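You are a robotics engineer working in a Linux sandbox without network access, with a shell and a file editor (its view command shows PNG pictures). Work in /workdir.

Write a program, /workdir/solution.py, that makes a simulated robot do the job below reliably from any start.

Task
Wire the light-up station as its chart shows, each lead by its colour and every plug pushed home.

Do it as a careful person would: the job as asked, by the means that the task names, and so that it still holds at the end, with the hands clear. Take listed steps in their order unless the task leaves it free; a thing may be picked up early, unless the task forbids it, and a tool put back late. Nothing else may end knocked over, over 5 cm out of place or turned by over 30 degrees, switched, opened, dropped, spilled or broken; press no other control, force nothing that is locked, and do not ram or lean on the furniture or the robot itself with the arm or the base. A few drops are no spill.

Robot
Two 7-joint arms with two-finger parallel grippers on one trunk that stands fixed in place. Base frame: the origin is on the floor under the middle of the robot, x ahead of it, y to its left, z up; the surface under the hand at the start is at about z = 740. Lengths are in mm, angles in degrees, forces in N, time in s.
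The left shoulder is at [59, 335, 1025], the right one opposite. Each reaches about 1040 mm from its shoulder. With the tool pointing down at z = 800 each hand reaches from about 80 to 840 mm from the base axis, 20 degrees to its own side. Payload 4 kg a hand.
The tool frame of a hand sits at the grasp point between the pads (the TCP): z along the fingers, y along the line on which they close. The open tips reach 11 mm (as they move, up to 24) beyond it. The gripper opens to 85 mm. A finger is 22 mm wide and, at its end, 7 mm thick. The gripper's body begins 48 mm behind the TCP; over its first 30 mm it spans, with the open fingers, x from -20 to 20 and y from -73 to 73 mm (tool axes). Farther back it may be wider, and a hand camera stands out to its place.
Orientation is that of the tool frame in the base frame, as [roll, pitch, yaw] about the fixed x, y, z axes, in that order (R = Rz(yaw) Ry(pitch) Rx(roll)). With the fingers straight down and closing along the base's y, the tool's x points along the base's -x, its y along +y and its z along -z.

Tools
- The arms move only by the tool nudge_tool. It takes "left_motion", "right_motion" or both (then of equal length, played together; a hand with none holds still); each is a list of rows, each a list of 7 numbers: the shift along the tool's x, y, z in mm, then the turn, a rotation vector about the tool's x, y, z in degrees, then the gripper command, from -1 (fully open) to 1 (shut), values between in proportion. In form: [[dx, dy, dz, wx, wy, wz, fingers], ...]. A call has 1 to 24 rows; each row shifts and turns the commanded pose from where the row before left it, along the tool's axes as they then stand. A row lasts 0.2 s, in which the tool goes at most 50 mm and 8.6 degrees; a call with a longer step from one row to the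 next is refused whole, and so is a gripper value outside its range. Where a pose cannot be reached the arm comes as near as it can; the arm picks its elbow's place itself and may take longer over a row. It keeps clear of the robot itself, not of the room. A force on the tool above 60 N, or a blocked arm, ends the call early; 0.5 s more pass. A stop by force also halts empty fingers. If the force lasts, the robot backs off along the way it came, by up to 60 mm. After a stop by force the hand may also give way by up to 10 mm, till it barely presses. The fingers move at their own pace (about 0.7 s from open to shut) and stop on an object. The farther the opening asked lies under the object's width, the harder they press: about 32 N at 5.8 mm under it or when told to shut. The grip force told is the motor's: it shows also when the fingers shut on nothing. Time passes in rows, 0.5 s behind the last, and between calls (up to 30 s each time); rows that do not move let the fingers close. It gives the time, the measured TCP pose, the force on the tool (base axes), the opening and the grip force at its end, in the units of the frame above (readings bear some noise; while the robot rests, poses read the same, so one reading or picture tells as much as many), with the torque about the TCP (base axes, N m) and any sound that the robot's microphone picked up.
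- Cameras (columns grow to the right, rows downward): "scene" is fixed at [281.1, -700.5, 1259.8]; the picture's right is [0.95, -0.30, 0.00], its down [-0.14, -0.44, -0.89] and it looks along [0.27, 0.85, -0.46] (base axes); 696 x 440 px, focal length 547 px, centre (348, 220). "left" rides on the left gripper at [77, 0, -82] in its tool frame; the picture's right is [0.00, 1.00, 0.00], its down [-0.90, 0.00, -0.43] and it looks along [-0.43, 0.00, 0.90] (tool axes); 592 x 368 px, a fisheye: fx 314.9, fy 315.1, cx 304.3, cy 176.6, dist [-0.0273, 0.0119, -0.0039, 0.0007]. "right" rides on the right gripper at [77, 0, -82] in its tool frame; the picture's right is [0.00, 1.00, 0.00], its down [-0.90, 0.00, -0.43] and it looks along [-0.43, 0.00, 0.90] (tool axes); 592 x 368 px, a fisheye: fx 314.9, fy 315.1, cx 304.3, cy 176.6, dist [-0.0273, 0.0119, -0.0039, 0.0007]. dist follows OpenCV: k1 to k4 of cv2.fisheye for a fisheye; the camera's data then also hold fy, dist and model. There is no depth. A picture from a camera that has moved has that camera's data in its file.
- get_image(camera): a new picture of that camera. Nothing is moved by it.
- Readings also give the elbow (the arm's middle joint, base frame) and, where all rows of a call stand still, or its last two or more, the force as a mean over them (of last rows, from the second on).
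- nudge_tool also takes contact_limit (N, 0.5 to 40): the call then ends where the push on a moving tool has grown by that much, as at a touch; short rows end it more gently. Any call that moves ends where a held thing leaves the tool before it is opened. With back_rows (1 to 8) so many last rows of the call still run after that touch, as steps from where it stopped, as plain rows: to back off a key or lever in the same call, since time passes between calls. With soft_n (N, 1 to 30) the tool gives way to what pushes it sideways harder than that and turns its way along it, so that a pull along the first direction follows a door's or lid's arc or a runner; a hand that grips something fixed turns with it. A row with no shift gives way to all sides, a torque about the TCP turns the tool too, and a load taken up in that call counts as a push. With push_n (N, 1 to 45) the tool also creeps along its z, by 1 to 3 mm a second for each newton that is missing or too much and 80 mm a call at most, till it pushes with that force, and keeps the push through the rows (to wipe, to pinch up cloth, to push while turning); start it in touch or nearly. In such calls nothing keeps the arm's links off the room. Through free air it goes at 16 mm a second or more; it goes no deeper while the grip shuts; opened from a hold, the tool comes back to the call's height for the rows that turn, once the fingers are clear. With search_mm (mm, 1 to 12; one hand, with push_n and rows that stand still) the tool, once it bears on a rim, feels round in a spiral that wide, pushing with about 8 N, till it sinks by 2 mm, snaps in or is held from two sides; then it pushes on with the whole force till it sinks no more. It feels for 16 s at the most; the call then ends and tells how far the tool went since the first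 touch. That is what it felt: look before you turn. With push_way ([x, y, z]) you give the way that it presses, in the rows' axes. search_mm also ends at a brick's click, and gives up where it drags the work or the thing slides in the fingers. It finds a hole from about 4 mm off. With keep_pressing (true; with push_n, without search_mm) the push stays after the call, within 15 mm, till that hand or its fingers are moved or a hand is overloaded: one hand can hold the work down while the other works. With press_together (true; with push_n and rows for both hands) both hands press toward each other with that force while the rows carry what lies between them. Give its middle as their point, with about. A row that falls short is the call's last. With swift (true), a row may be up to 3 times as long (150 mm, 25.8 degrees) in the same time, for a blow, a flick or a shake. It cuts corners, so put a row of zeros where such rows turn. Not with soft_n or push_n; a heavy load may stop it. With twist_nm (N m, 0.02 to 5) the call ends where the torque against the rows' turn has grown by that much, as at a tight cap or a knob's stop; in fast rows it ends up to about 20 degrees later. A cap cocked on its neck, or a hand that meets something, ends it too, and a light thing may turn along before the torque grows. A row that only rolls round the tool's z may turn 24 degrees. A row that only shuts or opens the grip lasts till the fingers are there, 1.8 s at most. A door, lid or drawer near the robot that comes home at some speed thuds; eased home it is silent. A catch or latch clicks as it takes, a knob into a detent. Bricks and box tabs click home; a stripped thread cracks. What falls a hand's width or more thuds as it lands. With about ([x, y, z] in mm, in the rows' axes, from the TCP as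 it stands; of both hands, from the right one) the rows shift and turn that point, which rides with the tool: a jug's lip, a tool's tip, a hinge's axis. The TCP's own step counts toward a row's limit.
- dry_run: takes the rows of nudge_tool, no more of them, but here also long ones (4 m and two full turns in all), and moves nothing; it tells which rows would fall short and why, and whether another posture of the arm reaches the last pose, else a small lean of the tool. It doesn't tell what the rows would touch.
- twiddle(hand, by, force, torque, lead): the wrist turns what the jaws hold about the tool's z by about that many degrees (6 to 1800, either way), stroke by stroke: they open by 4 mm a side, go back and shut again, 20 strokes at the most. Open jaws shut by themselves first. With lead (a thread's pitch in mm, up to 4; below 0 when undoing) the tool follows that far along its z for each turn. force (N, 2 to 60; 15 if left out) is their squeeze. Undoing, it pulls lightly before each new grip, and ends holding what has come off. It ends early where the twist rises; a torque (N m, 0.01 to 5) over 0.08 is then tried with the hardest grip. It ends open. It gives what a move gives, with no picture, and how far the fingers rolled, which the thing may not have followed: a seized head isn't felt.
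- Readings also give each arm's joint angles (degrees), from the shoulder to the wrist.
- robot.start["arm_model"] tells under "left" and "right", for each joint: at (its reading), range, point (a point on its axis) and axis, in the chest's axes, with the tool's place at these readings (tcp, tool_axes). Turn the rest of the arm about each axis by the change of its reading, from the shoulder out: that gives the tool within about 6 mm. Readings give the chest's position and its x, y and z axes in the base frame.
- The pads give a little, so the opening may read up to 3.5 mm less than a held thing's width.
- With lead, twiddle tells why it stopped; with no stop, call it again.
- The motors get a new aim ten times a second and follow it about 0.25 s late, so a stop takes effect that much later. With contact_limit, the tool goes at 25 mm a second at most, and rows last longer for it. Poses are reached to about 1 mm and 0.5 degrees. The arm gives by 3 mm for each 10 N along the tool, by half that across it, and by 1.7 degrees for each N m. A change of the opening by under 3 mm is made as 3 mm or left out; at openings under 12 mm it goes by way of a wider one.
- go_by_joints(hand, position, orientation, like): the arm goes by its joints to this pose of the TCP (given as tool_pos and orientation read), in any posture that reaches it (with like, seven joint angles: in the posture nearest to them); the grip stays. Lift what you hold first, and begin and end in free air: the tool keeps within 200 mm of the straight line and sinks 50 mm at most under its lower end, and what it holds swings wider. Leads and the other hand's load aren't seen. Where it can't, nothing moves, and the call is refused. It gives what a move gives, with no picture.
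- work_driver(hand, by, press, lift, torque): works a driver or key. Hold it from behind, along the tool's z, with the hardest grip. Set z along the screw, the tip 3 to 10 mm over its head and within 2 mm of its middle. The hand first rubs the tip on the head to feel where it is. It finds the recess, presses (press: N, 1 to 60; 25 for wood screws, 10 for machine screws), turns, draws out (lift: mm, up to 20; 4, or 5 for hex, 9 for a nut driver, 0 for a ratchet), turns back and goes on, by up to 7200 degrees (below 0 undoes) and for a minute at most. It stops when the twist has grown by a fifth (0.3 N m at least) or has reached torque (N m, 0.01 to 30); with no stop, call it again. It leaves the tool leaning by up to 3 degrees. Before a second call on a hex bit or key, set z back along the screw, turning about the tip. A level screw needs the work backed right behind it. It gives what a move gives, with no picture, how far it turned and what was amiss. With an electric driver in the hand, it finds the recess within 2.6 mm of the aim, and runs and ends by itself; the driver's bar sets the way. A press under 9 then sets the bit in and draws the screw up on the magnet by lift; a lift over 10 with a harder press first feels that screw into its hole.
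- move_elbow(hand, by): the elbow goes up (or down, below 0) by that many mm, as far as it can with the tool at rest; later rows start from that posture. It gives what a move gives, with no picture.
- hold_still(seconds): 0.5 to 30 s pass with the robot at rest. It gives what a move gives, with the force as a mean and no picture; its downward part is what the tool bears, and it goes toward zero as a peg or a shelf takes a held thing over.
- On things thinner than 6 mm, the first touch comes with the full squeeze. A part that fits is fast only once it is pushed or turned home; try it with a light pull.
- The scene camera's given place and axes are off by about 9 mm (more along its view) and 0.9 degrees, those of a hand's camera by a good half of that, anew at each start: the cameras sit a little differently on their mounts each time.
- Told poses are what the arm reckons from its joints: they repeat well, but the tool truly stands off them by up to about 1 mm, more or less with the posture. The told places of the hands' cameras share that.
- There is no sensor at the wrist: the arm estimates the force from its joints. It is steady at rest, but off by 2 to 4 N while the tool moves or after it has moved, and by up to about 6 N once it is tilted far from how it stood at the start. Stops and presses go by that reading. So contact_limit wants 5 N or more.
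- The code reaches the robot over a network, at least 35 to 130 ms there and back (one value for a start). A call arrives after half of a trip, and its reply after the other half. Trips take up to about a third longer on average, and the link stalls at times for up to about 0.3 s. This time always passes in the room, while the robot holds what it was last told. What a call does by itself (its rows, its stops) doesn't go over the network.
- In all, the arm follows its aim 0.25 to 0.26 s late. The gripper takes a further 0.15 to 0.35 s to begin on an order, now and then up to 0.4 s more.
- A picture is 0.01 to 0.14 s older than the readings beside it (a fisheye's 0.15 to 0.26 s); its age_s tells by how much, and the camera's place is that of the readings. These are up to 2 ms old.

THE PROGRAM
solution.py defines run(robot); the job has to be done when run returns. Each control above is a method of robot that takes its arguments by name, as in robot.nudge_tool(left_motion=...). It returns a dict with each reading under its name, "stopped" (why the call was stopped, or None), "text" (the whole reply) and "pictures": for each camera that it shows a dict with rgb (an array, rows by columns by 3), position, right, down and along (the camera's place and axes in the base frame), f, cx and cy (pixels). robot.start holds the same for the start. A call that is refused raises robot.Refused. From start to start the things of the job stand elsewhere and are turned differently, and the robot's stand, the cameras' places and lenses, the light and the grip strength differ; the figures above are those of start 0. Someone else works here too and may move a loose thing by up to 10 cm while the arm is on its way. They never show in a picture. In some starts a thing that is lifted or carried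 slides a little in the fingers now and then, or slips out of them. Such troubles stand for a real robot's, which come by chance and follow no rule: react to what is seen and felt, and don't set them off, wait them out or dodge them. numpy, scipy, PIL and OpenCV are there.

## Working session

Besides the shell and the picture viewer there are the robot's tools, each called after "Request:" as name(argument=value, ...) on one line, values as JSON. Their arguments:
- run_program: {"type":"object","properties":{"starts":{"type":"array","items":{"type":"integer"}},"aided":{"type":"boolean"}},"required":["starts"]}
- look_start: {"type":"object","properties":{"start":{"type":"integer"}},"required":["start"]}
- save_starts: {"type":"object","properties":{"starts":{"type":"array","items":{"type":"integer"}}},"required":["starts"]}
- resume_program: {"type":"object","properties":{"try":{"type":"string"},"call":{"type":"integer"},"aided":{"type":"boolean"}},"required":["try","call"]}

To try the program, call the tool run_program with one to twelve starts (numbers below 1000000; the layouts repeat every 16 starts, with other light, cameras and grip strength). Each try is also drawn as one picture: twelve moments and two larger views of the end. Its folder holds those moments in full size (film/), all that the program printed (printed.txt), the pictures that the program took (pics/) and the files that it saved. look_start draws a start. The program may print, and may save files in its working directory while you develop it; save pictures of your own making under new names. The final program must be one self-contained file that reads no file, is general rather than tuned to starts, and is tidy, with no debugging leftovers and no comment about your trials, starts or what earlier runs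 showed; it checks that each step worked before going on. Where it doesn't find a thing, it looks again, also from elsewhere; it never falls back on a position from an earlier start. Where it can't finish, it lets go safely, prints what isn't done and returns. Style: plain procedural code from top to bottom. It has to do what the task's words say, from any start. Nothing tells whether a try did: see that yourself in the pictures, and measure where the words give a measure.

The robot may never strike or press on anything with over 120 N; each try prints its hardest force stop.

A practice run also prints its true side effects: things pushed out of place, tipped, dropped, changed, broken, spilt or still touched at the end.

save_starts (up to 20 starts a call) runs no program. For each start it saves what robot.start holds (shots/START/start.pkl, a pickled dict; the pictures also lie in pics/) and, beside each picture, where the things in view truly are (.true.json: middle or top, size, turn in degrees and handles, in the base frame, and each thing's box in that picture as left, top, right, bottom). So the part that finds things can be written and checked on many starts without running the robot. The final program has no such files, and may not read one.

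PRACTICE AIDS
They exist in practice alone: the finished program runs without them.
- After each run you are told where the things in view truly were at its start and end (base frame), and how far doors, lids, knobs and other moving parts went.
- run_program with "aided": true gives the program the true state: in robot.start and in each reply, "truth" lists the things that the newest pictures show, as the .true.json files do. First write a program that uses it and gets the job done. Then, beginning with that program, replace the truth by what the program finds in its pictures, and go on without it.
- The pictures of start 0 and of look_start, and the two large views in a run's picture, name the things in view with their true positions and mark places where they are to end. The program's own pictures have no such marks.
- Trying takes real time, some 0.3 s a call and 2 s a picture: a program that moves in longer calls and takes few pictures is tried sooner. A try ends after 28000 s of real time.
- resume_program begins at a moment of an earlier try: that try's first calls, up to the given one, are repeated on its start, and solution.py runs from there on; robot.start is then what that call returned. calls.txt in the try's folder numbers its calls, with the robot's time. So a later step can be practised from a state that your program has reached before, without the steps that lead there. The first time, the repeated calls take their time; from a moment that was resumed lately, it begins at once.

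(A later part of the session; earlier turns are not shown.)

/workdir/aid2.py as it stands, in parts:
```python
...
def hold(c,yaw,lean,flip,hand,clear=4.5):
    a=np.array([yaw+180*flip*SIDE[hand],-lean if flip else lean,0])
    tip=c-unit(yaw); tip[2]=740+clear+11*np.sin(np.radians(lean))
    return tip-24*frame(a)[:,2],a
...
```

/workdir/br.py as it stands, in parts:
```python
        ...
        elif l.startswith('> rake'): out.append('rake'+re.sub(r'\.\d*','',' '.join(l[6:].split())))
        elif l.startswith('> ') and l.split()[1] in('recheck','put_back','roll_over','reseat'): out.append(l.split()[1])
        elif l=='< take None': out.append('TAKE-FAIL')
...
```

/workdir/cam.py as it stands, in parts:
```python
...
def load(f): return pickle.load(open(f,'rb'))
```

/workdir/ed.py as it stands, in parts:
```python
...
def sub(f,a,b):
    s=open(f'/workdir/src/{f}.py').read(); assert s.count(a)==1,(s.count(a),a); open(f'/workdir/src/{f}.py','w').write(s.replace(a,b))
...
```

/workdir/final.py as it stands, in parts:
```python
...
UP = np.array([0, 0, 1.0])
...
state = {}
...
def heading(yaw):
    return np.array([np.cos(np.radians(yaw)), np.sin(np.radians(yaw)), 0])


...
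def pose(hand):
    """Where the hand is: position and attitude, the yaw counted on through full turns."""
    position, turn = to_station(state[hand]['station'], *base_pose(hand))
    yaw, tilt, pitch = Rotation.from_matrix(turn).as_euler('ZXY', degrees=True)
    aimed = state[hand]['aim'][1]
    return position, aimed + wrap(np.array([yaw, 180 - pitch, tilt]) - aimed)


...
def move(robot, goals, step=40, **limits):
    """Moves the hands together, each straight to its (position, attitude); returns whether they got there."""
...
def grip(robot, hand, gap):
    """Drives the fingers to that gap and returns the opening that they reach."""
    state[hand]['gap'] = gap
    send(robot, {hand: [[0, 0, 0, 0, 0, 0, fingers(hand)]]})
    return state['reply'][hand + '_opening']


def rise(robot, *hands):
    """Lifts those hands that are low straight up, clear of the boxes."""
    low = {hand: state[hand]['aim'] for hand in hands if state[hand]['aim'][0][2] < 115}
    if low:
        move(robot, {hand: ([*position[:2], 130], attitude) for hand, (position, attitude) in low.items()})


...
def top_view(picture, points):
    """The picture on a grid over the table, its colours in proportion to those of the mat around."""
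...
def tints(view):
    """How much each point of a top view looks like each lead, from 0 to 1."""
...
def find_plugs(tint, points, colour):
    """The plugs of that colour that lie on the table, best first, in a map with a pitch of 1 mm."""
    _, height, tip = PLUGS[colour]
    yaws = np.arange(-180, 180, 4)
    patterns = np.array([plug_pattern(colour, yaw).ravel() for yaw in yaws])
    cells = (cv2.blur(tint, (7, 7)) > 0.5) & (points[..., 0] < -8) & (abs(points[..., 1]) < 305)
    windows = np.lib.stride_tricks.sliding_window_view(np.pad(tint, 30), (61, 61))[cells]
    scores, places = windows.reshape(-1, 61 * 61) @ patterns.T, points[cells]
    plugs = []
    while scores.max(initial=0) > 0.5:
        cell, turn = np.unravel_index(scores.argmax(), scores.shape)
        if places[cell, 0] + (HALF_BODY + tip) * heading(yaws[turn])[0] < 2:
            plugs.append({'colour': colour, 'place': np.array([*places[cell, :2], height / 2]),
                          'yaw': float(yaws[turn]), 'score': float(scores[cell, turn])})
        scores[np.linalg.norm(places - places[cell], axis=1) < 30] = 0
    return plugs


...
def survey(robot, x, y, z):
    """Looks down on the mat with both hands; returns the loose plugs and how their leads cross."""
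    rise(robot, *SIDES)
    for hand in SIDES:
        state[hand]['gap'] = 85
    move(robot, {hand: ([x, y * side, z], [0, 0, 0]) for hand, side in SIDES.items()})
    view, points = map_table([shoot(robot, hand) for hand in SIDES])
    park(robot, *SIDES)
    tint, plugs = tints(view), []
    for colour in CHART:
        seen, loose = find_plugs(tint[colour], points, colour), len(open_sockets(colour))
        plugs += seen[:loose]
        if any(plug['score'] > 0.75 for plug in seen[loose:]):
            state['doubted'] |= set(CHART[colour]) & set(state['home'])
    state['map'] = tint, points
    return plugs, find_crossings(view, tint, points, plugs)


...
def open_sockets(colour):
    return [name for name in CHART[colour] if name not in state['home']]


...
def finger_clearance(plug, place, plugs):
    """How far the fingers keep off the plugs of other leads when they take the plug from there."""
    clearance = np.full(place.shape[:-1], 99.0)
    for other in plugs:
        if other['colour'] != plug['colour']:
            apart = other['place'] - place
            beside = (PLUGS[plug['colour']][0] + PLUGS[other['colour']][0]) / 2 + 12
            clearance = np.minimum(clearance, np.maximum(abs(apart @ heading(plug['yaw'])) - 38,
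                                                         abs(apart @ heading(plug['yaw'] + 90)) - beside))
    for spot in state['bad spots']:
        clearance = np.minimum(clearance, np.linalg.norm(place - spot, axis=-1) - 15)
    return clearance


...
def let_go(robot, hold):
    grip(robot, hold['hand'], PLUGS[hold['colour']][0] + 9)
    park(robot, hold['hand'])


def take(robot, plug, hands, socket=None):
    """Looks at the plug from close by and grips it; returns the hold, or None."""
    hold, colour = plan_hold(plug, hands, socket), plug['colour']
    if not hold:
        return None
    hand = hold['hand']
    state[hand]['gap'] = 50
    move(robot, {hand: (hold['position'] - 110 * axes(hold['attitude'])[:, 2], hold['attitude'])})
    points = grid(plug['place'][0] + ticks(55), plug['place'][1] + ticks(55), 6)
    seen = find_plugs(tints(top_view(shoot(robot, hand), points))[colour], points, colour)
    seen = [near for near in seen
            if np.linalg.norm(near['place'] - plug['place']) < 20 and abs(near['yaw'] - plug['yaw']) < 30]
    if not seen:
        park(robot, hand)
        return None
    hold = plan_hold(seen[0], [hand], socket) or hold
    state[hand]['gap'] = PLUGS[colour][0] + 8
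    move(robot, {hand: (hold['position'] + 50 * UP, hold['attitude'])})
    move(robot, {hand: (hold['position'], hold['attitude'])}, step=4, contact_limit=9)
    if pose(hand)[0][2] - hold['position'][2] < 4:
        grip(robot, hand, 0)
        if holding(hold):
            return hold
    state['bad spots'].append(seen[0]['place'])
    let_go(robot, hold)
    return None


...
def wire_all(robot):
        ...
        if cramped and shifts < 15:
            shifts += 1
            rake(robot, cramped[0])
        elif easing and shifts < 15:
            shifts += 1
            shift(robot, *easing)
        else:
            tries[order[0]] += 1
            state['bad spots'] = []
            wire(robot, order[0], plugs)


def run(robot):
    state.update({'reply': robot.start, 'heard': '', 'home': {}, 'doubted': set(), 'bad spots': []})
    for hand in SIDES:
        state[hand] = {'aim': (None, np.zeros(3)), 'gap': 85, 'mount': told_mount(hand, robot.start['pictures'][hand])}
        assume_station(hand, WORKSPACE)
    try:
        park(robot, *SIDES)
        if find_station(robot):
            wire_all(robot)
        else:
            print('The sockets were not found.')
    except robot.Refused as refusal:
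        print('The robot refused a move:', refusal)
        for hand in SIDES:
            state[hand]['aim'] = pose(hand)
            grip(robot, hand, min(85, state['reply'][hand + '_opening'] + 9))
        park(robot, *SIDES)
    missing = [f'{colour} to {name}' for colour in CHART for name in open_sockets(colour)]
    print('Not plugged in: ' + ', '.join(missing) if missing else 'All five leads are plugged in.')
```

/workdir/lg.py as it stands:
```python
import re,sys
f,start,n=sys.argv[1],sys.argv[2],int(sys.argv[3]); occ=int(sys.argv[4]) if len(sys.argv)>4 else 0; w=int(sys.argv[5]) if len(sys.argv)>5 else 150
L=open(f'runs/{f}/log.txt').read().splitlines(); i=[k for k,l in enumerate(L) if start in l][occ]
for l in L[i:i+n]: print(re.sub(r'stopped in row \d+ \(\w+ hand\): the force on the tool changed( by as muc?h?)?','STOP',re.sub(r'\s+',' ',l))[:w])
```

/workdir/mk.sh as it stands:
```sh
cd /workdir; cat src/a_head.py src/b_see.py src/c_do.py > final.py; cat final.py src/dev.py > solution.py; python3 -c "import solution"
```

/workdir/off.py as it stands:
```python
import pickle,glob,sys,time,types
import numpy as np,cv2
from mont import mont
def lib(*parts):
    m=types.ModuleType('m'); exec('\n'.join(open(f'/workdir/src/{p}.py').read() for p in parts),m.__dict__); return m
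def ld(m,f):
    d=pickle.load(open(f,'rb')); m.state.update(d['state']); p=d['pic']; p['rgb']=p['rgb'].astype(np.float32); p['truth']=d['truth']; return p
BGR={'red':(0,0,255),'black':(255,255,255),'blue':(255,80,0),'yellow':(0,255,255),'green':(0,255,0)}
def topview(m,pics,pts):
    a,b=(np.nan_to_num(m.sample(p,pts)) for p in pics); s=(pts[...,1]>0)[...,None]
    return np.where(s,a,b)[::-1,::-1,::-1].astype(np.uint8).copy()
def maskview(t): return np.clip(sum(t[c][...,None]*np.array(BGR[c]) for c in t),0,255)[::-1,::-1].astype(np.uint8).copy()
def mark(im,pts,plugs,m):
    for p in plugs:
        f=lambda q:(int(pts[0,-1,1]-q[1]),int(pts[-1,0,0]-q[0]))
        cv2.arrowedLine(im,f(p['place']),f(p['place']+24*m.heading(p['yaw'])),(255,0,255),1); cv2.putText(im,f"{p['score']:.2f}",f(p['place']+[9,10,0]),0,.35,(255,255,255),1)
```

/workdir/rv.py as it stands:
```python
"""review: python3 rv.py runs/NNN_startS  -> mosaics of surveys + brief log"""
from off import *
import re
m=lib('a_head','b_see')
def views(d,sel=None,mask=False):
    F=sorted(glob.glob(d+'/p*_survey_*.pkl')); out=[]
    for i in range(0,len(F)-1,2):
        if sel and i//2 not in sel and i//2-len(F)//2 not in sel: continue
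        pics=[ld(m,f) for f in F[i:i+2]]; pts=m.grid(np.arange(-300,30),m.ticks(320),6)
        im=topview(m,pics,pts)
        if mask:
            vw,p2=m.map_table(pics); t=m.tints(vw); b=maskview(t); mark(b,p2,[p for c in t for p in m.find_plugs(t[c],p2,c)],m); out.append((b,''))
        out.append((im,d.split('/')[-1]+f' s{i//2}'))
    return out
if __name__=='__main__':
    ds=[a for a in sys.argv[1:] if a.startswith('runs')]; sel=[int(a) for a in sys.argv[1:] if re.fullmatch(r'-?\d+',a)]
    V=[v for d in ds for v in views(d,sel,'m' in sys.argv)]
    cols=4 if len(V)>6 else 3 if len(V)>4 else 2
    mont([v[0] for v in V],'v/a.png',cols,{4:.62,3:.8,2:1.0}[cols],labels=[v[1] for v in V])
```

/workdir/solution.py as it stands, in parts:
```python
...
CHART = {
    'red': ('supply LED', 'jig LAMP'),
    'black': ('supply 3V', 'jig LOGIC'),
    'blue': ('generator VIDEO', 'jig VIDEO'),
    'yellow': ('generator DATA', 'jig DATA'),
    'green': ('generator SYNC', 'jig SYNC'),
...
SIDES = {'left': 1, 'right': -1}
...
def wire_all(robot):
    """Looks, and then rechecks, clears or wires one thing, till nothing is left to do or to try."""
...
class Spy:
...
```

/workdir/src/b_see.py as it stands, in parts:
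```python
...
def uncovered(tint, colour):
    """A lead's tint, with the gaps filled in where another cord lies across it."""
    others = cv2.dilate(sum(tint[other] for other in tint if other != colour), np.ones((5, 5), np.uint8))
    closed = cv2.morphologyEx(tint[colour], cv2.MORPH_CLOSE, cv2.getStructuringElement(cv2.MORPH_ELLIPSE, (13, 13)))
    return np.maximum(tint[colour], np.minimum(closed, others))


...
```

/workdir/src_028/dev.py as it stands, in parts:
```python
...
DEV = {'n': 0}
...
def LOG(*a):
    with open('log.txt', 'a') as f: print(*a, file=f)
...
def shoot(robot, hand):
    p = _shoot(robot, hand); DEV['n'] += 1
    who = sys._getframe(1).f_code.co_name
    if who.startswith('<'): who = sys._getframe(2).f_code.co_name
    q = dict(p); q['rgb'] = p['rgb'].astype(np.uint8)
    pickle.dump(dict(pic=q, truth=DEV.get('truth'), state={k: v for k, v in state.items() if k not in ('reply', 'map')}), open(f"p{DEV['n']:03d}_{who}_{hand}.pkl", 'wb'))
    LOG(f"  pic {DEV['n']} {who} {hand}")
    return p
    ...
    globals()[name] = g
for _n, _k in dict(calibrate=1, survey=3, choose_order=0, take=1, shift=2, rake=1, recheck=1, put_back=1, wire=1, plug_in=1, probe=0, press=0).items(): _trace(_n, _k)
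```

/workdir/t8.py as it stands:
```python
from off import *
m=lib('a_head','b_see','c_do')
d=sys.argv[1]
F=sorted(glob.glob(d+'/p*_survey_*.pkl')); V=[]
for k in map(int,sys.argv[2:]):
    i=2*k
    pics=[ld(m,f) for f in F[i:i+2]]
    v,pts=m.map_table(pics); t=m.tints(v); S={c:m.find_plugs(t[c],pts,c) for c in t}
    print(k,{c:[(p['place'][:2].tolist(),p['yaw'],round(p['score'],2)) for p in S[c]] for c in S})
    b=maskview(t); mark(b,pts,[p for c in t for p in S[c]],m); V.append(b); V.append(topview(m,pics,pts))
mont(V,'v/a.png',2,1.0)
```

```bash
cd /workdir; cat > e.py <<'EOF'
from ed import *
sub('c_do',"seen, loose = find_plugs(tint[colour], points, colour), len(open_sockets(colour))","seen, loose = find_plugs(tint, points, colour), len(open_sockets(colour))")
sub('c_do',"find_plugs(tints(top_view(shoot(robot, hand), points))[colour], points, colour)","find_plugs(tints(top_view(shoot(robot, hand), points)), points, colour)")
sub('b_see',"""    cells = (cv2.blur(tint, (7, 7)) > 0.5)""","""    own = uncovered(tint, colour)
    cells = (cv2.blur(own, (7, 7)) > 0.5)""")
sub('b_see',"np.pad(tint, 30)","np.pad(own, 30)")
sub('c_do',"""    for spot in state['bad spots']:
        clearance = np.minimum(clearance, np.linalg.norm(place - spot, axis=-1) - 15)
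""","")
sub('c_do',"""            state['bad spots'] = []
""","")
sub('c_do',", 'bad spots': []})","})")
sub('c_do',"""    state['bad spots'].append(seen[0]['place'])
    let_go(robot, hold)
    return None
""","""    draw_back(robot, hold, heading(seen[0]['yaw']))
    let_go(robot, hold)
    return None
""")
sub('c_do','''def take(robot, plug, hands, socket=None):
    """Looks at the plug from close by and grips it; returns the hold, or None."""''','''def draw_back(robot, hold, forward):
    """Pinches the cord behind a plug that the fingers can't get at, and gently draws the plug back into the open."""
    hand, attitude = hold['hand'], hold['attitude']
    behind = hold['position'] - 36 * forward - 3 * UP
    grip(robot, hand, 26)
    rise(robot, hand)
    move(robot, {hand: (behind + 100 * UP, attitude)})
    move(robot, {hand: (behind, attitude)}, step=5, contact_limit=9)
    if pose(hand)[0][2] - behind[2] < 8:
        grip(robot, hand, 0)
        move(robot, {hand: (behind - 45 * forward + 10 * UP, attitude)}, step=2, contact_limit=8)


def take(robot, plug, hands, socket=None):
    """Looks at the plug from close by and grips it; returns the hold, or None."""''')
EOF
python3 e.py; sed -i "s/plug_in=1,/plug_in=1, draw_back=1,/" src/dev.py; sed -i "s/'roll_over','reseat'/'draw_back'/" br.py; sed -i "s/m.find_plugs(t\[c\],/m.find_plugs(t,/" rv.py t2.py t8.py
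cat > src/x_sock.py <<'EOF'


def RNG(robot):
    if 'rng' not in DEV:
        DEV['rng'] = np.random.default_rng(int(np.asarray(robot._r.start['pictures']['scene']['rgb']).sum()))
        DEV['at'] = set(DEV['rng'].choice(12, 4, replace=False).tolist()); DEV['c'] = 0
    return DEV['rng']
_probe = probe
def probe(robot, hold, y, z):
    RNG(robot); DEV['c'] += 1
    if DEV['c'] - 1 in DEV['at']:
        LOG('! DROP at socket', hold['socket'])
        grip(robot, hold['hand'], 34); robot.hold_still(seconds=0.5); grip(robot, hold['hand'], 0)
    return _probe(robot, hold, y, z)
EOF
sh mk.sh; cat src/x_sock.py >> solution.py; python3 -c "import solution"; awk 'length>120' final.py; python3 t8.py runs/028_start17 11 13
```

```text
11 {'red': [], 'blue': [([-39.0, -140.0], 32.0, 0.69)], 'black': [([-21.0, 225.0], -8.0, 0.94)], 'yellow': [([-185.0, 248.0], 88.0, 0.96), ([-190.0, -153.0], -96.0, 0.64)], 'green': [([-259.0, -239.0], -92.0, 0.95), ([-238.0, 162.0], 88.0, 0.95)]}
13 {'red': [], 'blue': [([-40.0, -140.0], -148.0, 0.69)], 'black': [([-19.0, 225.0], -8.0, 0.93)], 'yellow': [([-184.0, 248.0], 88.0, 0.94)], 'green': [([-237.0, 162.0], 84.0, 0.93), ([-259.0, -238.0], -92.0, 0.92)]}
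```

Request:
run_program(starts=[17,1,3,5,7,9])

```text
start 17: the program ran to its end; ended at 532 s after 369 calls; force stops 0; side effects: none; picture: runs/029_start17/film.png
truly, at the start (base frame, mm): red lead middle [630.0, -17.0, 742.0]; red plug middle [637.0, 185.0, 746.0], turned -2.0 degrees; red plug middle [621.0, -218.0, 746.0], turned 178.0 degrees; blue lead middle [548.0, 16.0, 742.0]; blue plug middle [547.0, 217.0, 745.0], turned 0.0 degrees; blue plug middle [547.0, -185.0, 745.0], turned -180.0 degrees; black lead middle [515.0, -3.0, 742.0]; black plug middle [515.0, 199.0, 746.0], turned 0.0 degrees; black plug middle [514.0, -204.0, 746.0], turned 180.0 degrees; yellow lead middle [473.0, 48.0, 742.0]; yellow plug middle [475.0, 251.0, 746.0], turned -1.0 degrees; yellow plug middle [469.0, -155.0, 746.0], turned 179.0 degrees; green lead middle [412.0, -38.0, 742.0]; green plug middle [422.0, 165.0, 745.0], turned -3.0 degrees; green plug middle [400.0, -241.0, 745.0], turned 177.0 degrees; brass guide plate middle [500.0, -445.0, 744.0], turned -86.0 degrees
truly, at the end (base frame, mm): red lead middle [541.0, 119.0, 757.0]; red plug middle [646.0, 175.0, 776.0], turned -90.0 degrees; red plug middle [646.0, 66.0, 776.0], turned -90.0 degrees; blue lead middle [541.0, -103.0, 758.0]; blue plug middle [646.0, -66.0, 776.0], turned -90.0 degrees; blue plug middle [646.0, -130.0, 776.0], turned -90.0 degrees; black lead middle [540.0, 163.0, 759.0]; black plug middle [646.0, 217.0, 776.0], turned -90.0 degrees; black plug middle [646.0, 110.0, 776.0], turned -90.0 degrees; yellow lead middle [543.0, -96.0, 760.0]; yellow plug middle [648.0, -22.0, 776.0], turned -90.0 degrees; yellow plug middle [648.0, -172.0,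 776.0], turned -90.0 degrees; green lead middle [567.0, -116.0, 768.0]; green plug middle [648.0, 22.0, 776.0], turned -90.0 degrees; green plug middle [649.0, -256.0, 776.0], turned -90.0 degrees; brass guide plate middle [500.0, -445.0, 744.0], turned -86.0 degrees
All five leads are plugged in.

start 1: the program ran to its end; ended at 532 s after 370 calls; force stops 0; side effects: none; picture: runs/029_start1/film.png
truly, at the start (base frame, mm): red lead middle [630.0, -17.0, 742.0]; red plug middle [637.0, 185.0, 746.0], turned -2.0 degrees; red plug middle [621.0, -218.0, 746.0], turned 178.0 degrees; blue lead middle [548.0, 16.0, 742.0]; blue plug middle [547.0, 217.0, 745.0], turned 0.0 degrees; blue plug middle [547.0, -185.0, 745.0], turned -180.0 degrees; black lead middle [515.0, -3.0, 742.0]; black plug middle [515.0, 199.0, 746.0], turned 0.0 degrees; black plug middle [514.0, -204.0, 746.0], turned 180.0 degrees; yellow lead middle [473.0, 48.0, 742.0]; yellow plug middle [475.0, 251.0, 746.0], turned -1.0 degrees; yellow plug middle [469.0, -155.0, 746.0], turned 179.0 degrees; green lead middle [412.0, -38.0, 742.0]; green plug middle [422.0, 165.0, 745.0], turned -3.0 degrees; green plug middle [400.0, -241.0, 745.0], turned 177.0 degrees; brass guide plate middle [500.0, -445.0, 744.0], turned -86.0 degrees
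truly, at the end (base frame, mm): red lead middle [541.0, 119.0, 757.0]; red plug middle [646.0, 175.0, 776.0], turned -90.0 degrees; red plug middle [646.0, 66.0, 776.0], turned -90.0 degrees; blue lead middle [540.0, -96.0, 758.0]; blue plug middle [646.0, -66.0, 776.0], turned -90.0 degrees; blue plug middle [646.0, -130.0, 776.0], turned -89.0 degrees; black lead middle [540.0, 162.0, 759.0]; black plug middle [646.0, 217.0, 776.0], turned -90.0 degrees; black plug middle [646.0, 110.0, 776.0], turned -90.0 degrees; yellow lead middle [543.0, -98.0, 760.0]; yellow plug middle [648.0, -22.0, 776.0], turned -90.0 degrees; yellow plug middle [648.0, -172.0, 776.0], turned -90.0 degrees; green lead middle [567.0, -117.0, 768.0]; green plug middle [648.0, 22.0, 776.0], turned -90.0 degrees; green plug middle [649.0, -256.0, 776.0], turned -90.0 degrees; brass guide plate middle [500.0, -445.0, 744.0], turned -86.0 degrees
All five leads are plugged in.

start 3: the program ran to its end; ended at 562 s after 388 calls; force stops 0; side effects: none; picture: runs/029_start3/film.png
truly, at the start (base frame, mm): red lead middle [628.0, 32.0, 742.0]; red plug middle [629.0, 233.0, 746.0], turned -1.0 degrees; red plug middle [625.0, -169.0, 746.0], turned 179.0 degrees; blue lead middle [576.0, -1.0, 742.0]; blue plug middle [562.0, 199.0, 745.0], turned 4.0 degrees; blue plug middle [589.0, -202.0, 745.0], turned -176.0 degrees; black lead middle [515.0, -6.0, 742.0]; black plug middle [517.0, 195.0, 746.0], turned -1.0 degrees; black plug middle [512.0, -208.0, 746.0], turned 179.0 degrees; yellow lead middle [474.0, -10.0, 742.0]; yellow plug middle [474.0, 193.0, 746.0], turned 0.0 degrees; yellow plug middle [473.0, -213.0, 746.0], turned 180.0 degrees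; green lead middle [435.0, -27.0, 742.0]; green plug middle [425.0, 177.0, 745.0], turned 3.0 degrees; green plug middle [444.0, -230.0, 745.0], turned -177.0 degrees
truly, at the end (base frame, mm): red lead middle [541.0, 119.0, 757.0]; red plug middle [646.0, 175.0, 776.0], turned -90.0 degrees; red plug middle [646.0, 66.0, 776.0], turned -90.0 degrees; blue lead middle [540.0, -95.0, 759.0]; blue plug middle [646.0, -65.0, 776.0], turned -90.0 degrees; blue plug middle [646.0, -130.0, 777.0], turned -89.0 degrees; black lead middle [540.0, 162.0, 759.0]; black plug middle [646.0, 217.0, 776.0], turned -90.0 degrees; black plug middle [646.0, 110.0, 776.0], turned -90.0 degrees; yellow lead middle [543.0, -97.0, 760.0]; yellow plug middle [648.0, -22.0, 776.0], turned -90.0 degrees; yellow plug middle [648.0, -172.0, 776.0], turned -90.0 degrees; green lead middle [567.0, -117.0, 768.0]; green plug middle [648.0, 22.0, 776.0], turned -90.0 degrees; green plug middle [649.0, -256.0, 776.0], turned -90.0 degrees; brass guide plate middle [500.0, -445.0, 744.0], turned -86.0 degrees
All five leads are plugged in.

start 5: the program ran to its end; ended at 529 s after 370 calls; force stops 0; side effects: none; picture: runs/029_start5/film.png
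truly, at the start (base frame, mm): red lead middle [603.0, -42.0, 742.0]; red plug middle [593.0, 159.0, 746.0], turned 3.0 degrees; red plug middle [611.0, -243.0, 746.0], turned -177.0 degrees; blue lead middle [534.0, 15.0, 742.0]; blue plug middle [538.0, 216.0, 745.0], turned -1.0 degrees; blue plug middle [528.0, -186.0, 745.0], turned 179.0 degrees; black lead middle [486.0, -41.0, 742.0]; black plug middle [482.0, 160.0, 746.0], turned 1.0 degrees; black plug middle [488.0, -242.0, 746.0], turned -179.0 degrees; yellow lead middle [460.0, 52.0, 742.0]; yellow plug middle [464.0, 255.0, 746.0], turned -1.0 degrees; yellow plug middle [455.0, -151.0, 746.0], turned 179.0 degrees; green lead middle [405.0, 30.0, 742.0]; green plug middle [408.0, 233.0, 745.0], turned -1.0 degrees; green plug middle [401.0, -174.0, 745.0], turned 179.0 degrees; brass guide plate middle [500.0, -445.0, 744.0], turned -86.0 degrees
truly, at the end (base frame, mm): red lead middle [541.0, 120.0, 757.0]; red plug middle [646.0, 175.0, 776.0], turned -90.0 degrees; red plug middle [646.0, 66.0, 776.0], turned -90.0 degrees; blue lead middle [540.0, -95.0, 758.0]; blue plug middle [646.0, -66.0, 776.0], turned -90.0 degrees; blue plug middle [646.0, -130.0, 776.0], turned -90.0 degrees; black lead middle [540.0, 160.0, 759.0]; black plug middle [646.0, 217.0, 775.0], turned -90.0 degrees; black plug middle [646.0, 110.0, 776.0], turned -90.0 degrees; yellow lead middle [543.0, -96.0, 760.0]; yellow plug middle [648.0, -22.0, 776.0], turned -90.0 degrees; yellow plug middle [648.0, -172.0, 776.0], turned -90.0 degrees; green lead middle [567.0, -117.0, 768.0]; green plug middle [648.0, 22.0, 776.0], turned -90.0 degrees; green plug middle [649.0, -256.0, 776.0], turned -90.0 degrees;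 brass guide plate middle [500.0, -445.0, 744.0], turned -86.0 degrees
All five leads are plugged in.

start 7: the program ran to its end; ended at 521 s after 358 calls; force stops 0; side effects: none; picture: runs/029_start7/film.png
truly, at the start (base frame, mm): red lead middle [611.0, 32.0, 742.0]; red plug middle [595.0, 233.0, 746.0], turned 4.0 degrees; red plug middle [626.0, -169.0, 746.0], turned -176.0 degrees; blue lead middle [559.0, 40.0, 742.0]; blue plug middle [559.0, 241.0, 745.0], turned 0.0 degrees; blue plug middle [557.0, -161.0, 745.0], turned 180.0 degrees; black lead middle [509.0, 34.0, 742.0]; black plug middle [501.0, 235.0, 746.0], turned 2.0 degrees; black plug middle [515.0, -167.0, 746.0], turned -178.0 degrees; yellow lead middle [474.0, -4.0, 744.0]; yellow plug middle [463.0, 198.0, 746.0], turned -1.0 degrees; yellow plug middle [471.0, -206.0, 746.0], turned 176.0 degrees; green lead middle [467.0, -38.0, 742.0]; green plug middle [429.0, 161.0, 745.0], turned 2.0 degrees; green plug middle [516.0, -235.0, 745.0], turned -167.0 degrees; brass guide plate middle [500.0, -445.0, 744.0], turned -86.0 degrees
truly, at the end (base frame, mm): red lead middle [541.0, 120.0, 757.0]; red plug middle [646.0, 175.0, 776.0], turned -90.0 degrees; red plug middle [646.0, 66.0, 776.0], turned -90.0 degrees; blue lead middle [540.0, -96.0, 758.0]; blue plug middle [646.0, -66.0, 776.0], turned -90.0 degrees; blue plug middle [646.0, -130.0, 776.0], turned -90.0 degrees; black lead middle [540.0, 161.0, 759.0]; black plug middle [646.0, 217.0, 776.0], turned -90.0 degrees; black plug middle [646.0, 110.0, 776.0], turned -90.0 degrees; yellow lead middle [543.0, -97.0, 760.0]; yellow plug middle [648.0, -22.0, 776.0], turned -90.0 degrees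; yellow plug middle [648.0, -172.0, 776.0], turned -90.0 degrees; green lead middle [567.0, -117.0, 767.0]; green plug middle [648.0, 22.0, 776.0], turned -90.0 degrees; green plug middle [648.0, -256.0, 776.0], turned -90.0 degrees; brass guide plate middle [500.0, -445.0, 744.0], turned -86.0 degrees
All five leads are plugged in.

start 9: the program ran to its end; ended at 517 s after 358 calls; force stops 0; side effects: none; picture: runs/029_start9/film.png
truly, at the start (base frame, mm): red lead middle [606.0, -73.0, 742.0]; red plug middle [613.0, 128.0, 746.0], turned -2.0 degrees; red plug middle [597.0, -274.0, 746.0], turned 178.0 degrees; blue lead middle [552.0, -81.0, 742.0]; blue plug middle [553.0, 120.0, 745.0], turned -1.0 degrees; blue plug middle [549.0, -282.0, 745.0], turned 179.0 degrees; black lead middle [511.0, -47.0, 742.0]; black plug middle [511.0, 154.0, 746.0], turned 0.0 degrees; black plug middle [511.0, -249.0, 746.0], turned -180.0 degrees; yellow lead middle [478.0, -52.0, 742.0]; yellow plug middle [478.0, 151.0, 746.0], turned 0.0 degrees; yellow plug middle [476.0, -255.0, 746.0], turned 180.0 degrees; green lead middle [430.0, -1.0, 742.0]; green plug middle [446.0, 202.0, 745.0], turned -5.0 degrees; green plug middle [413.0, -204.0, 745.0], turned 175.0 degrees; brass guide plate middle [500.0, -495.0, 744.0], turned -86.0 degrees
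truly, at the end (base frame, mm): red lead middle [541.0, 70.0, 758.0]; red plug middle [646.0, 125.0, 776.0], turned -90.0 degrees; red plug middle [646.0, 16.0, 776.0], turned -90.0 degrees; blue lead middle [540.0, -148.0, 757.0]; blue plug middle [646.0, -116.0, 775.0], turned -91.0 degrees; blue plug middle [646.0, -180.0, 776.0], turned -90.0 degrees; black lead middle [540.0, 114.0, 759.0]; black plug middle [646.0, 167.0, 776.0], turned -90.0 degrees; black plug middle [646.0, 60.0, 775.0], turned -90.0 degrees; yellow lead middle [543.0, -146.0, 760.0]; yellow plug middle [648.0, -72.0, 776.0], turned -90.0 degrees; yellow plug middle [648.0, -222.0, 776.0], turned -90.0 degrees; green lead middle [567.0, -166.0, 767.0]; green plug middle [648.0, -28.0, 776.0], turned -90.0 degrees; green plug middle [649.0, -306.0, 776.0], turned -90.0 degrees; brass guide plate middle [500.0, -495.0, 744.0], turned -86.0 degrees
All five leads are plugged in.
```

```bash
cd /workdir; python3 br.py 'runs/029*' | sed 's/! DROP at socket/D/g; s/X PLUG-FAIL put_back/pb/g'; grep -n "pic\|^> survey" runs/028_start17/log.txt | head -0; grep -n "" runs/028_start17/calls.txt | sed -n '1,3p'; grep -n "^> take (blue" runs/028_start17/log.txt; grep -n "^> survey" runs/028_start17/log.txt | sed -n 12p
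```

```text
029_start1 [659.4 0.2 739.8 0.] J [659.6 -0. 740.1 -0.] s0:10 rake(red [-21 183] 84 0) s1:10 RED D supply LED pb + s2:9 RED + s3:8 BLUE + + s4:6 BLACK D supply 3V pb D jig LOGIC pb s5:6 BLACK D supply 3V pb s6:6 BLACK + s7:5 BLACK + s8:4 YELLOW + + s9:2 GREEN + + s10:0
029_start17 [659.2 -0.1 740. 0.1] [659.2 1. 739.9 0.1] s0:10 rake(red [-21 184] 84 0) s1:10 RED + + s2:8 BLUE D generator VIDEO pb + s3:7 BLUE + s4:6 BLACK + + s5:4 YELLOW D generator DATA pb + s6:3 YELLOW D generator DATA pb s7:3 YELLOW + s8:2 GREEN D generator SYNC pb + s9:1 GREEN + s10:0
029_start3 [660.4 1.2 740.3 0.1] [659.5 0.1 740.1 0.] s0:10 shift(black [-143 194] 88 0) [-145 205 6] s1:10 rake(red [-30 232] 84 0) s2:10 BLUE + D jig VIDEO pb s3:9 BLUE D jig VIDEO pb s4:9 BLUE + s5:8 RED + + s6:6 YELLOW + + s7:4 BLACK D supply 3V pb D jig LOGIC pb s8:4 BLACK + s9:3 BLACK + s10:2 GREEN + + s11:0
029_start5 J [659.4 -0.8 739.8 -0.1] J [659.6 -0.2 740.4 -0.1] s0:10 shift(black [-177 159] 92 0) [-180 180 6] s1:10 RED + + s2:8 BLUE + + s3:6 BLACK D supply 3V pb + s4:5 BLACK D supply 3V pb s5:5 BLACK + s6:4 YELLOW + + s7:2 GREEN D generator SYNC pb D jig SYNC pb s8:2 GREEN + + s9:0
029_start7 [659.7 0.4 740. 0.1] J [659.6 -0.3 740. -0.] s0:10 yellow>green RED + + s1:8 yellow>green BLUE + + s2:6 yellow>green BLACK D supply 3V pb + s3:5 yellow>green BLACK D supply 3V pb s4:5 yellow>green BLACK + s5:4 yellow>green YELLOW + D jig DATA pb s6:3 YELLOW D jig DATA pb s7:3 YELLOW + s8:2 GREEN + + s9:0
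029_start9 [660. -49.9 739.7 0.1] [660. -50.1 740.1 -0.1] s0:10 BLUE + + s1:8 RED D supply LED pb + s2:7 RED + s3:6 YELLOW D generator DATA pb + J s4:5 YELLOW + s5:4 BLACK + D jig LOGIC pb s6:3 BLACK + s7:2 GREEN D generator SYNC pb + s8:1 GREEN + s9:0
1:1 2.0 s nudge_tool
2:2 5.5 s nudge_tool
3:3 6.5 s hold_still
135:> take (blue [-113.  217.] 88.0 0.94)
142:> take (blue [-113. -185.] -88.0 0.93)
209:> take (blue [-40. -60.] -20.0 0.88)
420:> take (blue [ -40. -140.] -148.0 0.69)
447:> take (blue [ -40. -140.] -148.0 0.70)
497:> take (blue [ -40. -141.] -148.0 0.68)
524:> take (blue [ -39. -140.] -148.0 0.69)
551:> take (blue [ -40. -141.] -148.0 0.68)
399:> survey -200 150 275
```

```bash
cd /workdir; cat src/x_head.txt; sed -n '393,404p' runs/028_start17/log.txt | cut -c1-120; awk '$2>440 && $2<475' runs/028_start17/calls.txt | tr '\n' ';'
```

```text
import glob
def run(robot):
    robot = Spy(robot)
    D = '/workdir/runs/017_start78/'
    d = pickle.load(open(glob.glob(D + 'p027*')[0], 'rb')); state.update(d['state']); state['reply'] = robot._r.start
    pic = d['pic']; pic['rgb'] = pic['rgb'].astype(np.float32)
    points = grid(-50 + ticks(55), 158 + ticks(55), 6)
    plug = find_plugs(tints(top_view(pic, points))['blue'], points, 'blue')[0]
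    hold = plan_hold(plug, ['left'], 'jig VIDEO')
    hand = 'left'
    state[hand]['gap'] = 0; state[hand]['aim'] = (None, np.array([60., 10, 0])); state[hand]['aim'] = pose(hand)
    front = axes(hold['square']).T @ (socket_place('jig VIDEO') - hold['seat'])
    print(plug, hold['seat'], front)
    carry(robot, [(hold, hold['seat'] + [-75, 0, 35], hold['square'])])
    carry(robot, [(hold, hold['seat'] + [-24, 0, 0], hold['square'])])
  462 recheck l [-18.3 174.7  59.1] [-0.2 -1.8  0.3] F[-24.5   3.9  10.1] o12.1 J[-4, 62, -44, 65, 41, 69, 141] 
  463 ease_off l [-18.7 174.8  58.6] [-0.1 -0.7  0. ] F[-3.3  2.   2.5] o12.1 J[-4, 62, -44, 68, 41, 67, 140] 
  464 let_go l [-17.1 175.   58.1] [-0.1 -0.7  0. ] F[-1.3 -1.  -0.4] o20.9 J[-4, 62, -44, 67, 41, 67, 140] 
  465 rise l [-16.4 174.  129.7] [-0.1 -0.6  0. ] F[-0.3  0.7 -0.1] o20.9 J[-4, 57, -46, 63, 38, 75, 143] 
  467 park l [-240.   329.5  240.3] [45.1  0.2 -0.1] F[-1.   0.3 -0.8] o20.9 J[-39, 17, -49, 106, 14, 63, 119] 
< recheck None
> survey -200 150 275
  470 survey l [-199.8  150.1  274.8] [ 0.2 -0.3  0.1] F[-2.   0.4 -0.2] o84.8 J[-12, 30, -57, 87, 25, 77, 132] r [-200.
  pic 49 survey left
  pic 50 survey right
  475 park l [-239.2  330.3  239.9] [44.9 -0.2 -0.1] F[-1.4  0.4  1.2] o84.8 J[-40, 18, -50, 106, 15, 64, 119] r [-240.4
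< survey [[(blue [ -39. -140.] 32.0 0.70) (yellow [-185.  248.] 88.0 0.96) (green [-259. -239.] -92.0 0.95) (green [-238
302 440.3 s nudge_tool;303 444.0 s nudge_tool;304 445.2 s nudge_tool;305 446.4 s nudge_tool;306 448.1 s nudge_tool;307 450.0 s nudge_tool;308 452.9 s nudge_tool;309 456.7 s nudge_tool;310 458.6 s nudge_tool;311 460.4 s nudge_tool;312 462.1 s nudge_tool;313 462.9 s nudge_tool;314 464.0 s nudge_tool;315 465.1 s nudge_tool;316 467.3 s nudge_tool;317 470.0 s nudge_tool;318 471.0 s hold_still;319 471.1 s get_image;320 472.2 s hold_still;321 472.2 s get_image;
```

```bash
cd /workdir; cat > src/x_res.py <<'EOF'


import glob
def run(robot):
    robot = Spy(robot)
    d = pickle.load(open(glob.glob(RES)[0], 'rb')); state.update(d['state']); state['reply'] = robot._r.start
    for hand in SIDES:
        state[hand]['aim'] = (None, np.array([45. * SIDES[hand], 0, 0])); state[hand]['aim'] = pose(hand)
    wire_all(robot)
    print([n for c in CHART for n in open_sockets(c)])
EOF
sh mk.sh; echo "RES='/workdir/runs/028_start17/p049*'" >> solution.py; cat src/x_res.py >> solution.py; python3 -c "import solution"
```

```text
(no output)
```

Request:
resume_program(try="028_start17", call=316)

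```text
start 17: the program ran to its end; ended at 763 s after 187 calls; force stops 0; side effects: none; picture: runs/030_start17/film.png
truly, at the start (base frame, mm): red lead middle [630.0, -17.0, 742.0]; red plug middle [637.0, 185.0, 746.0], turned -2.0 degrees; red plug middle [621.0, -218.0, 746.0], turned 178.0 degrees; blue lead middle [548.0, 16.0, 742.0]; blue plug middle [547.0, 217.0, 745.0], turned 0.0 degrees; blue plug middle [547.0, -185.0, 745.0], turned -180.0 degrees; black lead middle [515.0, -3.0, 742.0]; black plug middle [515.0, 199.0, 746.0], turned 0.0 degrees; black plug middle [514.0, -204.0, 746.0], turned 180.0 degrees; yellow lead middle [473.0, 48.0, 742.0]; yellow plug middle [475.0, 251.0, 746.0], turned -1.0 degrees; yellow plug middle [469.0, -155.0, 746.0], turned 179.0 degrees; green lead middle [412.0, -38.0, 742.0]; green plug middle [422.0, 165.0, 745.0], turned -3.0 degrees; green plug middle [400.0, -241.0, 745.0], turned 177.0 degrees; brass guide plate middle [500.0, -445.0, 744.0], turned -86.0 degrees
truly, at the end (base frame, mm): red lead middle [541.0, 119.0, 757.0]; red plug middle [646.0, 175.0, 776.0], turned -90.0 degrees; red plug middle [646.0, 66.0, 776.0], turned -90.0 degrees; blue lead middle [548.0, -92.0, 758.0]; blue plug middle [646.0, -129.0, 775.0], turned -91.0 degrees; blue plug middle [646.0, -66.0, 776.0], turned -90.0 degrees; black lead middle [540.0, 163.0, 759.0]; black plug middle [646.0, 217.0, 776.0], turned -90.0 degrees; black plug middle [646.0, 110.0, 776.0], turned -90.0 degrees; yellow lead middle [543.0, -98.0, 759.0]; yellow plug middle [648.0, -22.0, 776.0], turned -90.0 degrees; yellow plug middle [648.0, -172.0, 776.0], turned -90.0 degrees; green lead middle [567.0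, -117.0, 767.0]; green plug middle [648.0, 22.0, 776.0], turned -90.0 degrees; green plug middle [648.0, -256.0, 776.0], turned -90.0 degrees; brass guide plate middle [500.0, -445.0, 744.0], turned -86.0 degrees
[]
```

```bash
cd /workdir; python3 br.py 'runs/030*'; python3 lg.py 030_start17 '> draw_back' 9 0 110; python3 rv.py runs/030_start17
```

```text
030_start17 s0:6 BLUE TAKE-FAIL s1:6 BLUE TAKE-FAIL s2:6 BLUE draw_back TAKE-FAIL s3:6 BLUE draw_back TAKE-FAIL s4:6 BLUE + s5:5 BLACK + s6:4 YELLOW + + s7:2 GREEN + + s8:0
> draw_back <r blue jig VIDEO [ 8. 0. -0.5]>
 518 draw_back r [ -24.5 -134.7 63.4] [ 8.1 0.1 -0.4] F[-0.4 0. 2.6] o25.6 J[-2, 63, -49, 66, 46, 69, 142] 
 520 rise r [ -23.7 -135.6 128.3] [ 8.1 0.1 -0.6] F[ 0.9 -1. -1.3] o25.2 J[-1, 58, -50, 62, 43, 76, 145] 
 520 draw_back r [ -60. -140.4 124.5] [ 8. 0.3 -0.6] F[-0.3 -1.4 -1.1] o25.2 J[-4, 55, -51, 73, 43, 71, 140] 
 525 draw_back r [ -60.1 -140.6 34.5] [ 8.1 0. -0.6] F[-0.8 -0.3 2.4] o25.2 J[-3, 61, -47, 77, 47, 62, 137] ST
< draw_back None
 526 let_go r [ -59.1 -140.7 34.8] [ 8.1 0. -0.6] F[-0.9 -0.9 0.8] o29.2 J[-3, 62, -47, 76, 47, 62, 137] 
 527 rise r [ -59.7 -140.3 130.9] [ 8.1 0.1 -0.5] F[ 0.7 -0.4 -1. ] o29.2 J[-4, 54, -50, 72, 42, 72, 141] 
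 530 park r [-240.6 -328.8 240.2] [-45.2 0. 0. ] F[ 0.1 -1.1 -0.5] o29.2 J[-41, 18, -52, 106, 16, 64, 118] 
```

View /workdir/v/a.png

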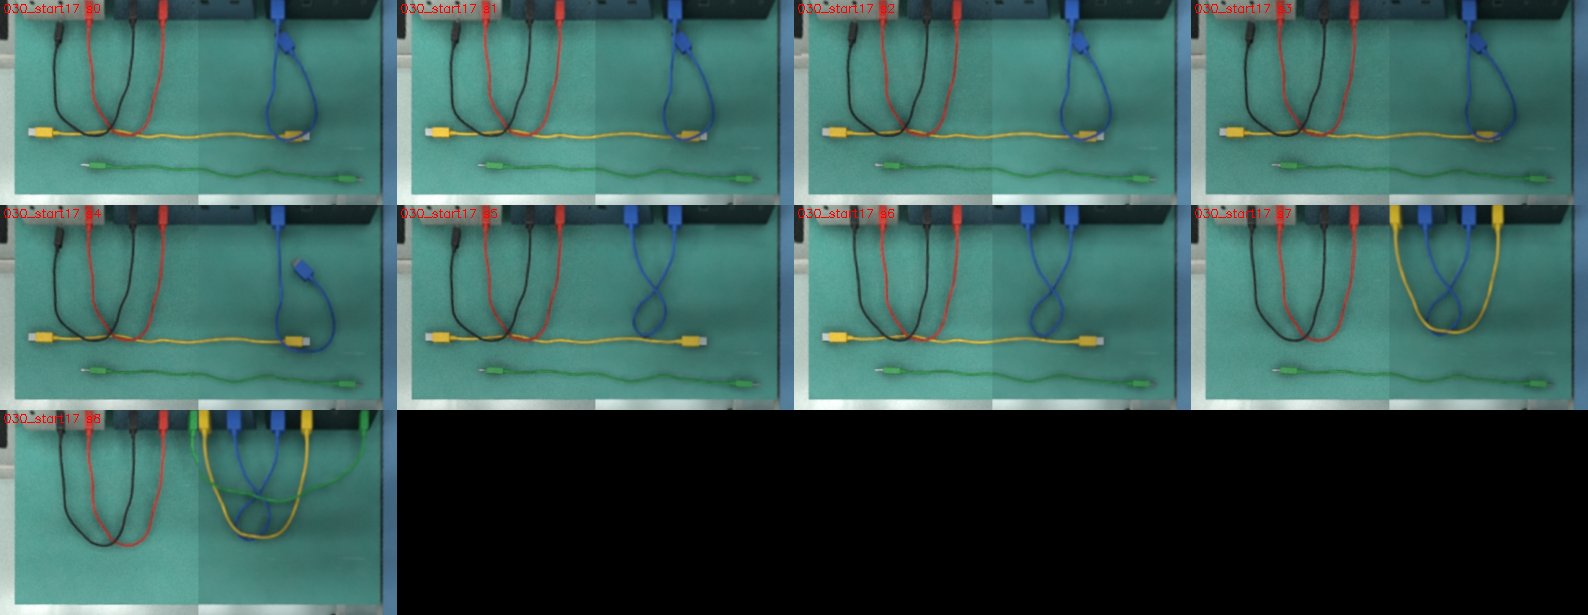

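```bash
cd /workdir; cp -r src src_030; sh mk.sh; cat >> solution.py <<'EOF'


_probe = probe
def probe(robot, hold, y, z):
    robot.nudge_tool(left_motion=[[500, 0, 0, 0, 0, 0, 1]])
EOF
python3 - <<'EOF'
import ast,re
s=open('/workdir/final.py').read(); t=ast.parse(s)
names=[n.name for n in t.body if isinstance(n,ast.FunctionDef)]+[x.id for n in t.body if isinstance(n,ast.Assign) for x in n.targets]
print('used once:',[n for n in names if len(re.findall(r'\b'+n+r'\b',s))<2])
for f in t.body:
    if isinstance(f,ast.FunctionDef):
        st={n.id for n in ast.walk(f) if isinstance(n,ast.Name) and isinstance(n.ctx,ast.Store)}|{a.arg for a in f.args.args}
        ld={n.id for n in ast.walk(f) if isinstance(n,ast.Name) and isinstance(n.ctx,ast.Load)}
        if st-ld-{'_'}: print(f.name,st-ld)
print(len(s.splitlines()),'lines; longest',max(map(len,s.splitlines())))
EOF
grep -n -B3 -A3 "^# ------" final.py | sed -n 1,70p
```

```text
used once: ['run']
907 lines; longest 120
68-state = {}
69-
70-
71:# ---------------------------------------------------------------- moving
72-
73-def wrap(angle):
74-    return (angle + 180) % 360 - 180
--
185-                state[hand]['aim'] = pose(hand)
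186-
187-
188:# ---------------------------------------------------------------- cameras
189-
190-def shoot(robot, hand):
191-    """A picture from the hand at rest, with the pose of that hand in the base frame."""
--
233-    return np.arange(-int(half / pitch), int(half / pitch) + 1) * pitch
234-
235-
236:# ---------------------------------------------------------------- finding the station
237-
238-def socket_place(name):
239-    return np.array([0, SOCKETS[name][0], SOCKET_HEIGHT], float)
--
348-    return False
349-
350-
351:# ---------------------------------------------------------------- finding the leads
352-
353-def ramp(value, low, high):
354-    return np.clip((value - low) / (high - low), 0, 1)
--
481-    return plugs, find_crossings(view, tint, points, plugs)
482-
483-
484:# ---------------------------------------------------------------- planning
485-
486-def open_sockets(colour):
487-    return [name for name in CHART[colour] if name not in state['home']]
--
621-    return max(options, key=lambda option: option[2])[:2] if options else None
622-
623-
624:# ---------------------------------------------------------------- handling plugs
625-
626-def holding(hold):
627-    return abs(state['reply'][hold['hand'] + '_opening'] - PLUGS[hold['colour']][0]) < 1.6
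--
851-        let_go(robot, hold)
852-
853-
854:# ---------------------------------------------------------------- the job
855-
856-def wire_all(robot):
857-    """Looks, and then rechecks, clears or wires one thing, till nothing is left to do or to try."""
```

Request:
run_program(starts=[13])

```text
start 13: the program ran to its end; ended at 123 s after 99 calls; force stops 0; side effects: none; picture: runs/031_start13/film.png
truly, at the start (base frame, mm): red lead middle [620.0, 8.0, 742.0]; red plug middle [617.0, 210.0, 746.0], turned 1.0 degrees; red plug middle [622.0, -193.0, 746.0], turned -179.0 degrees; blue lead middle [549.0, -36.0, 742.0]; blue plug middle [549.0, 165.0, 745.0], turned 0.0 degrees; blue plug middle [547.0, -237.0, 745.0], turned 180.0 degrees; black lead middle [505.0, 54.0, 742.0]; black plug middle [501.0, 255.0, 746.0], turned 1.0 degrees; black plug middle [507.0, -148.0, 746.0], turned -179.0 degrees; yellow lead middle [469.0, -11.0, 742.0]; yellow plug middle [466.0, 192.0, 746.0], turned 1.0 degrees; yellow plug middle [471.0, -214.0, 746.0], turned -179.0 degrees; green lead middle [420.0, 3.0, 742.0]; green plug middle [406.0, 206.0, 745.0], turned 4.0 degrees; green plug middle [432.0, -201.0, 745.0], turned -176.0 degrees
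truly, at the end (base frame, mm): red lead middle [620.0, 8.0, 742.0]; red plug middle [617.0, 210.0, 746.0], turned 1.0 degrees; red plug middle [622.0, -193.0, 746.0], turned -179.0 degrees; blue lead middle [494.0, -23.0, 747.0]; blue plug middle [481.0, 157.0, 748.0], turned -19.0 degrees; blue plug middle [629.0, -143.0, 749.0], turned -107.0 degrees; black lead middle [494.0, 36.0, 742.0]; black plug middle [501.0, 237.0, 746.0], turned -1.0 degrees; black plug middle [489.0, -165.0, 746.0], turned -178.0 degrees; yellow lead middle [469.0, -11.0, 742.0]; yellow plug middle [465.0, 192.0, 746.0], turned 2.0 degrees; yellow plug middle [471.0, -214.0, 746.0], turned -179.0 degrees; green lead middle [420.0, 3.0, 742.0]; green plug middle [406.0, 206.0, 745.0], turned 4.0 degrees; green plug middle [432.0, -201.0, 745.0], turned -176.0 degrees; brass guide plate middle [500.0, -445.0, 744.0], turned -86.0 degrees
The robot refused a move: row 1 steps farther than a row can; nothing moved
Not plugged in: red to supply LED, red to jig LAMP, black to supply 3V, black to jig LOGIC, blue to generator VIDEO, blue to jig VIDEO, yellow to generator DATA, yellow to jig DATA, green to generator SYNC, green to jig SYNC
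```

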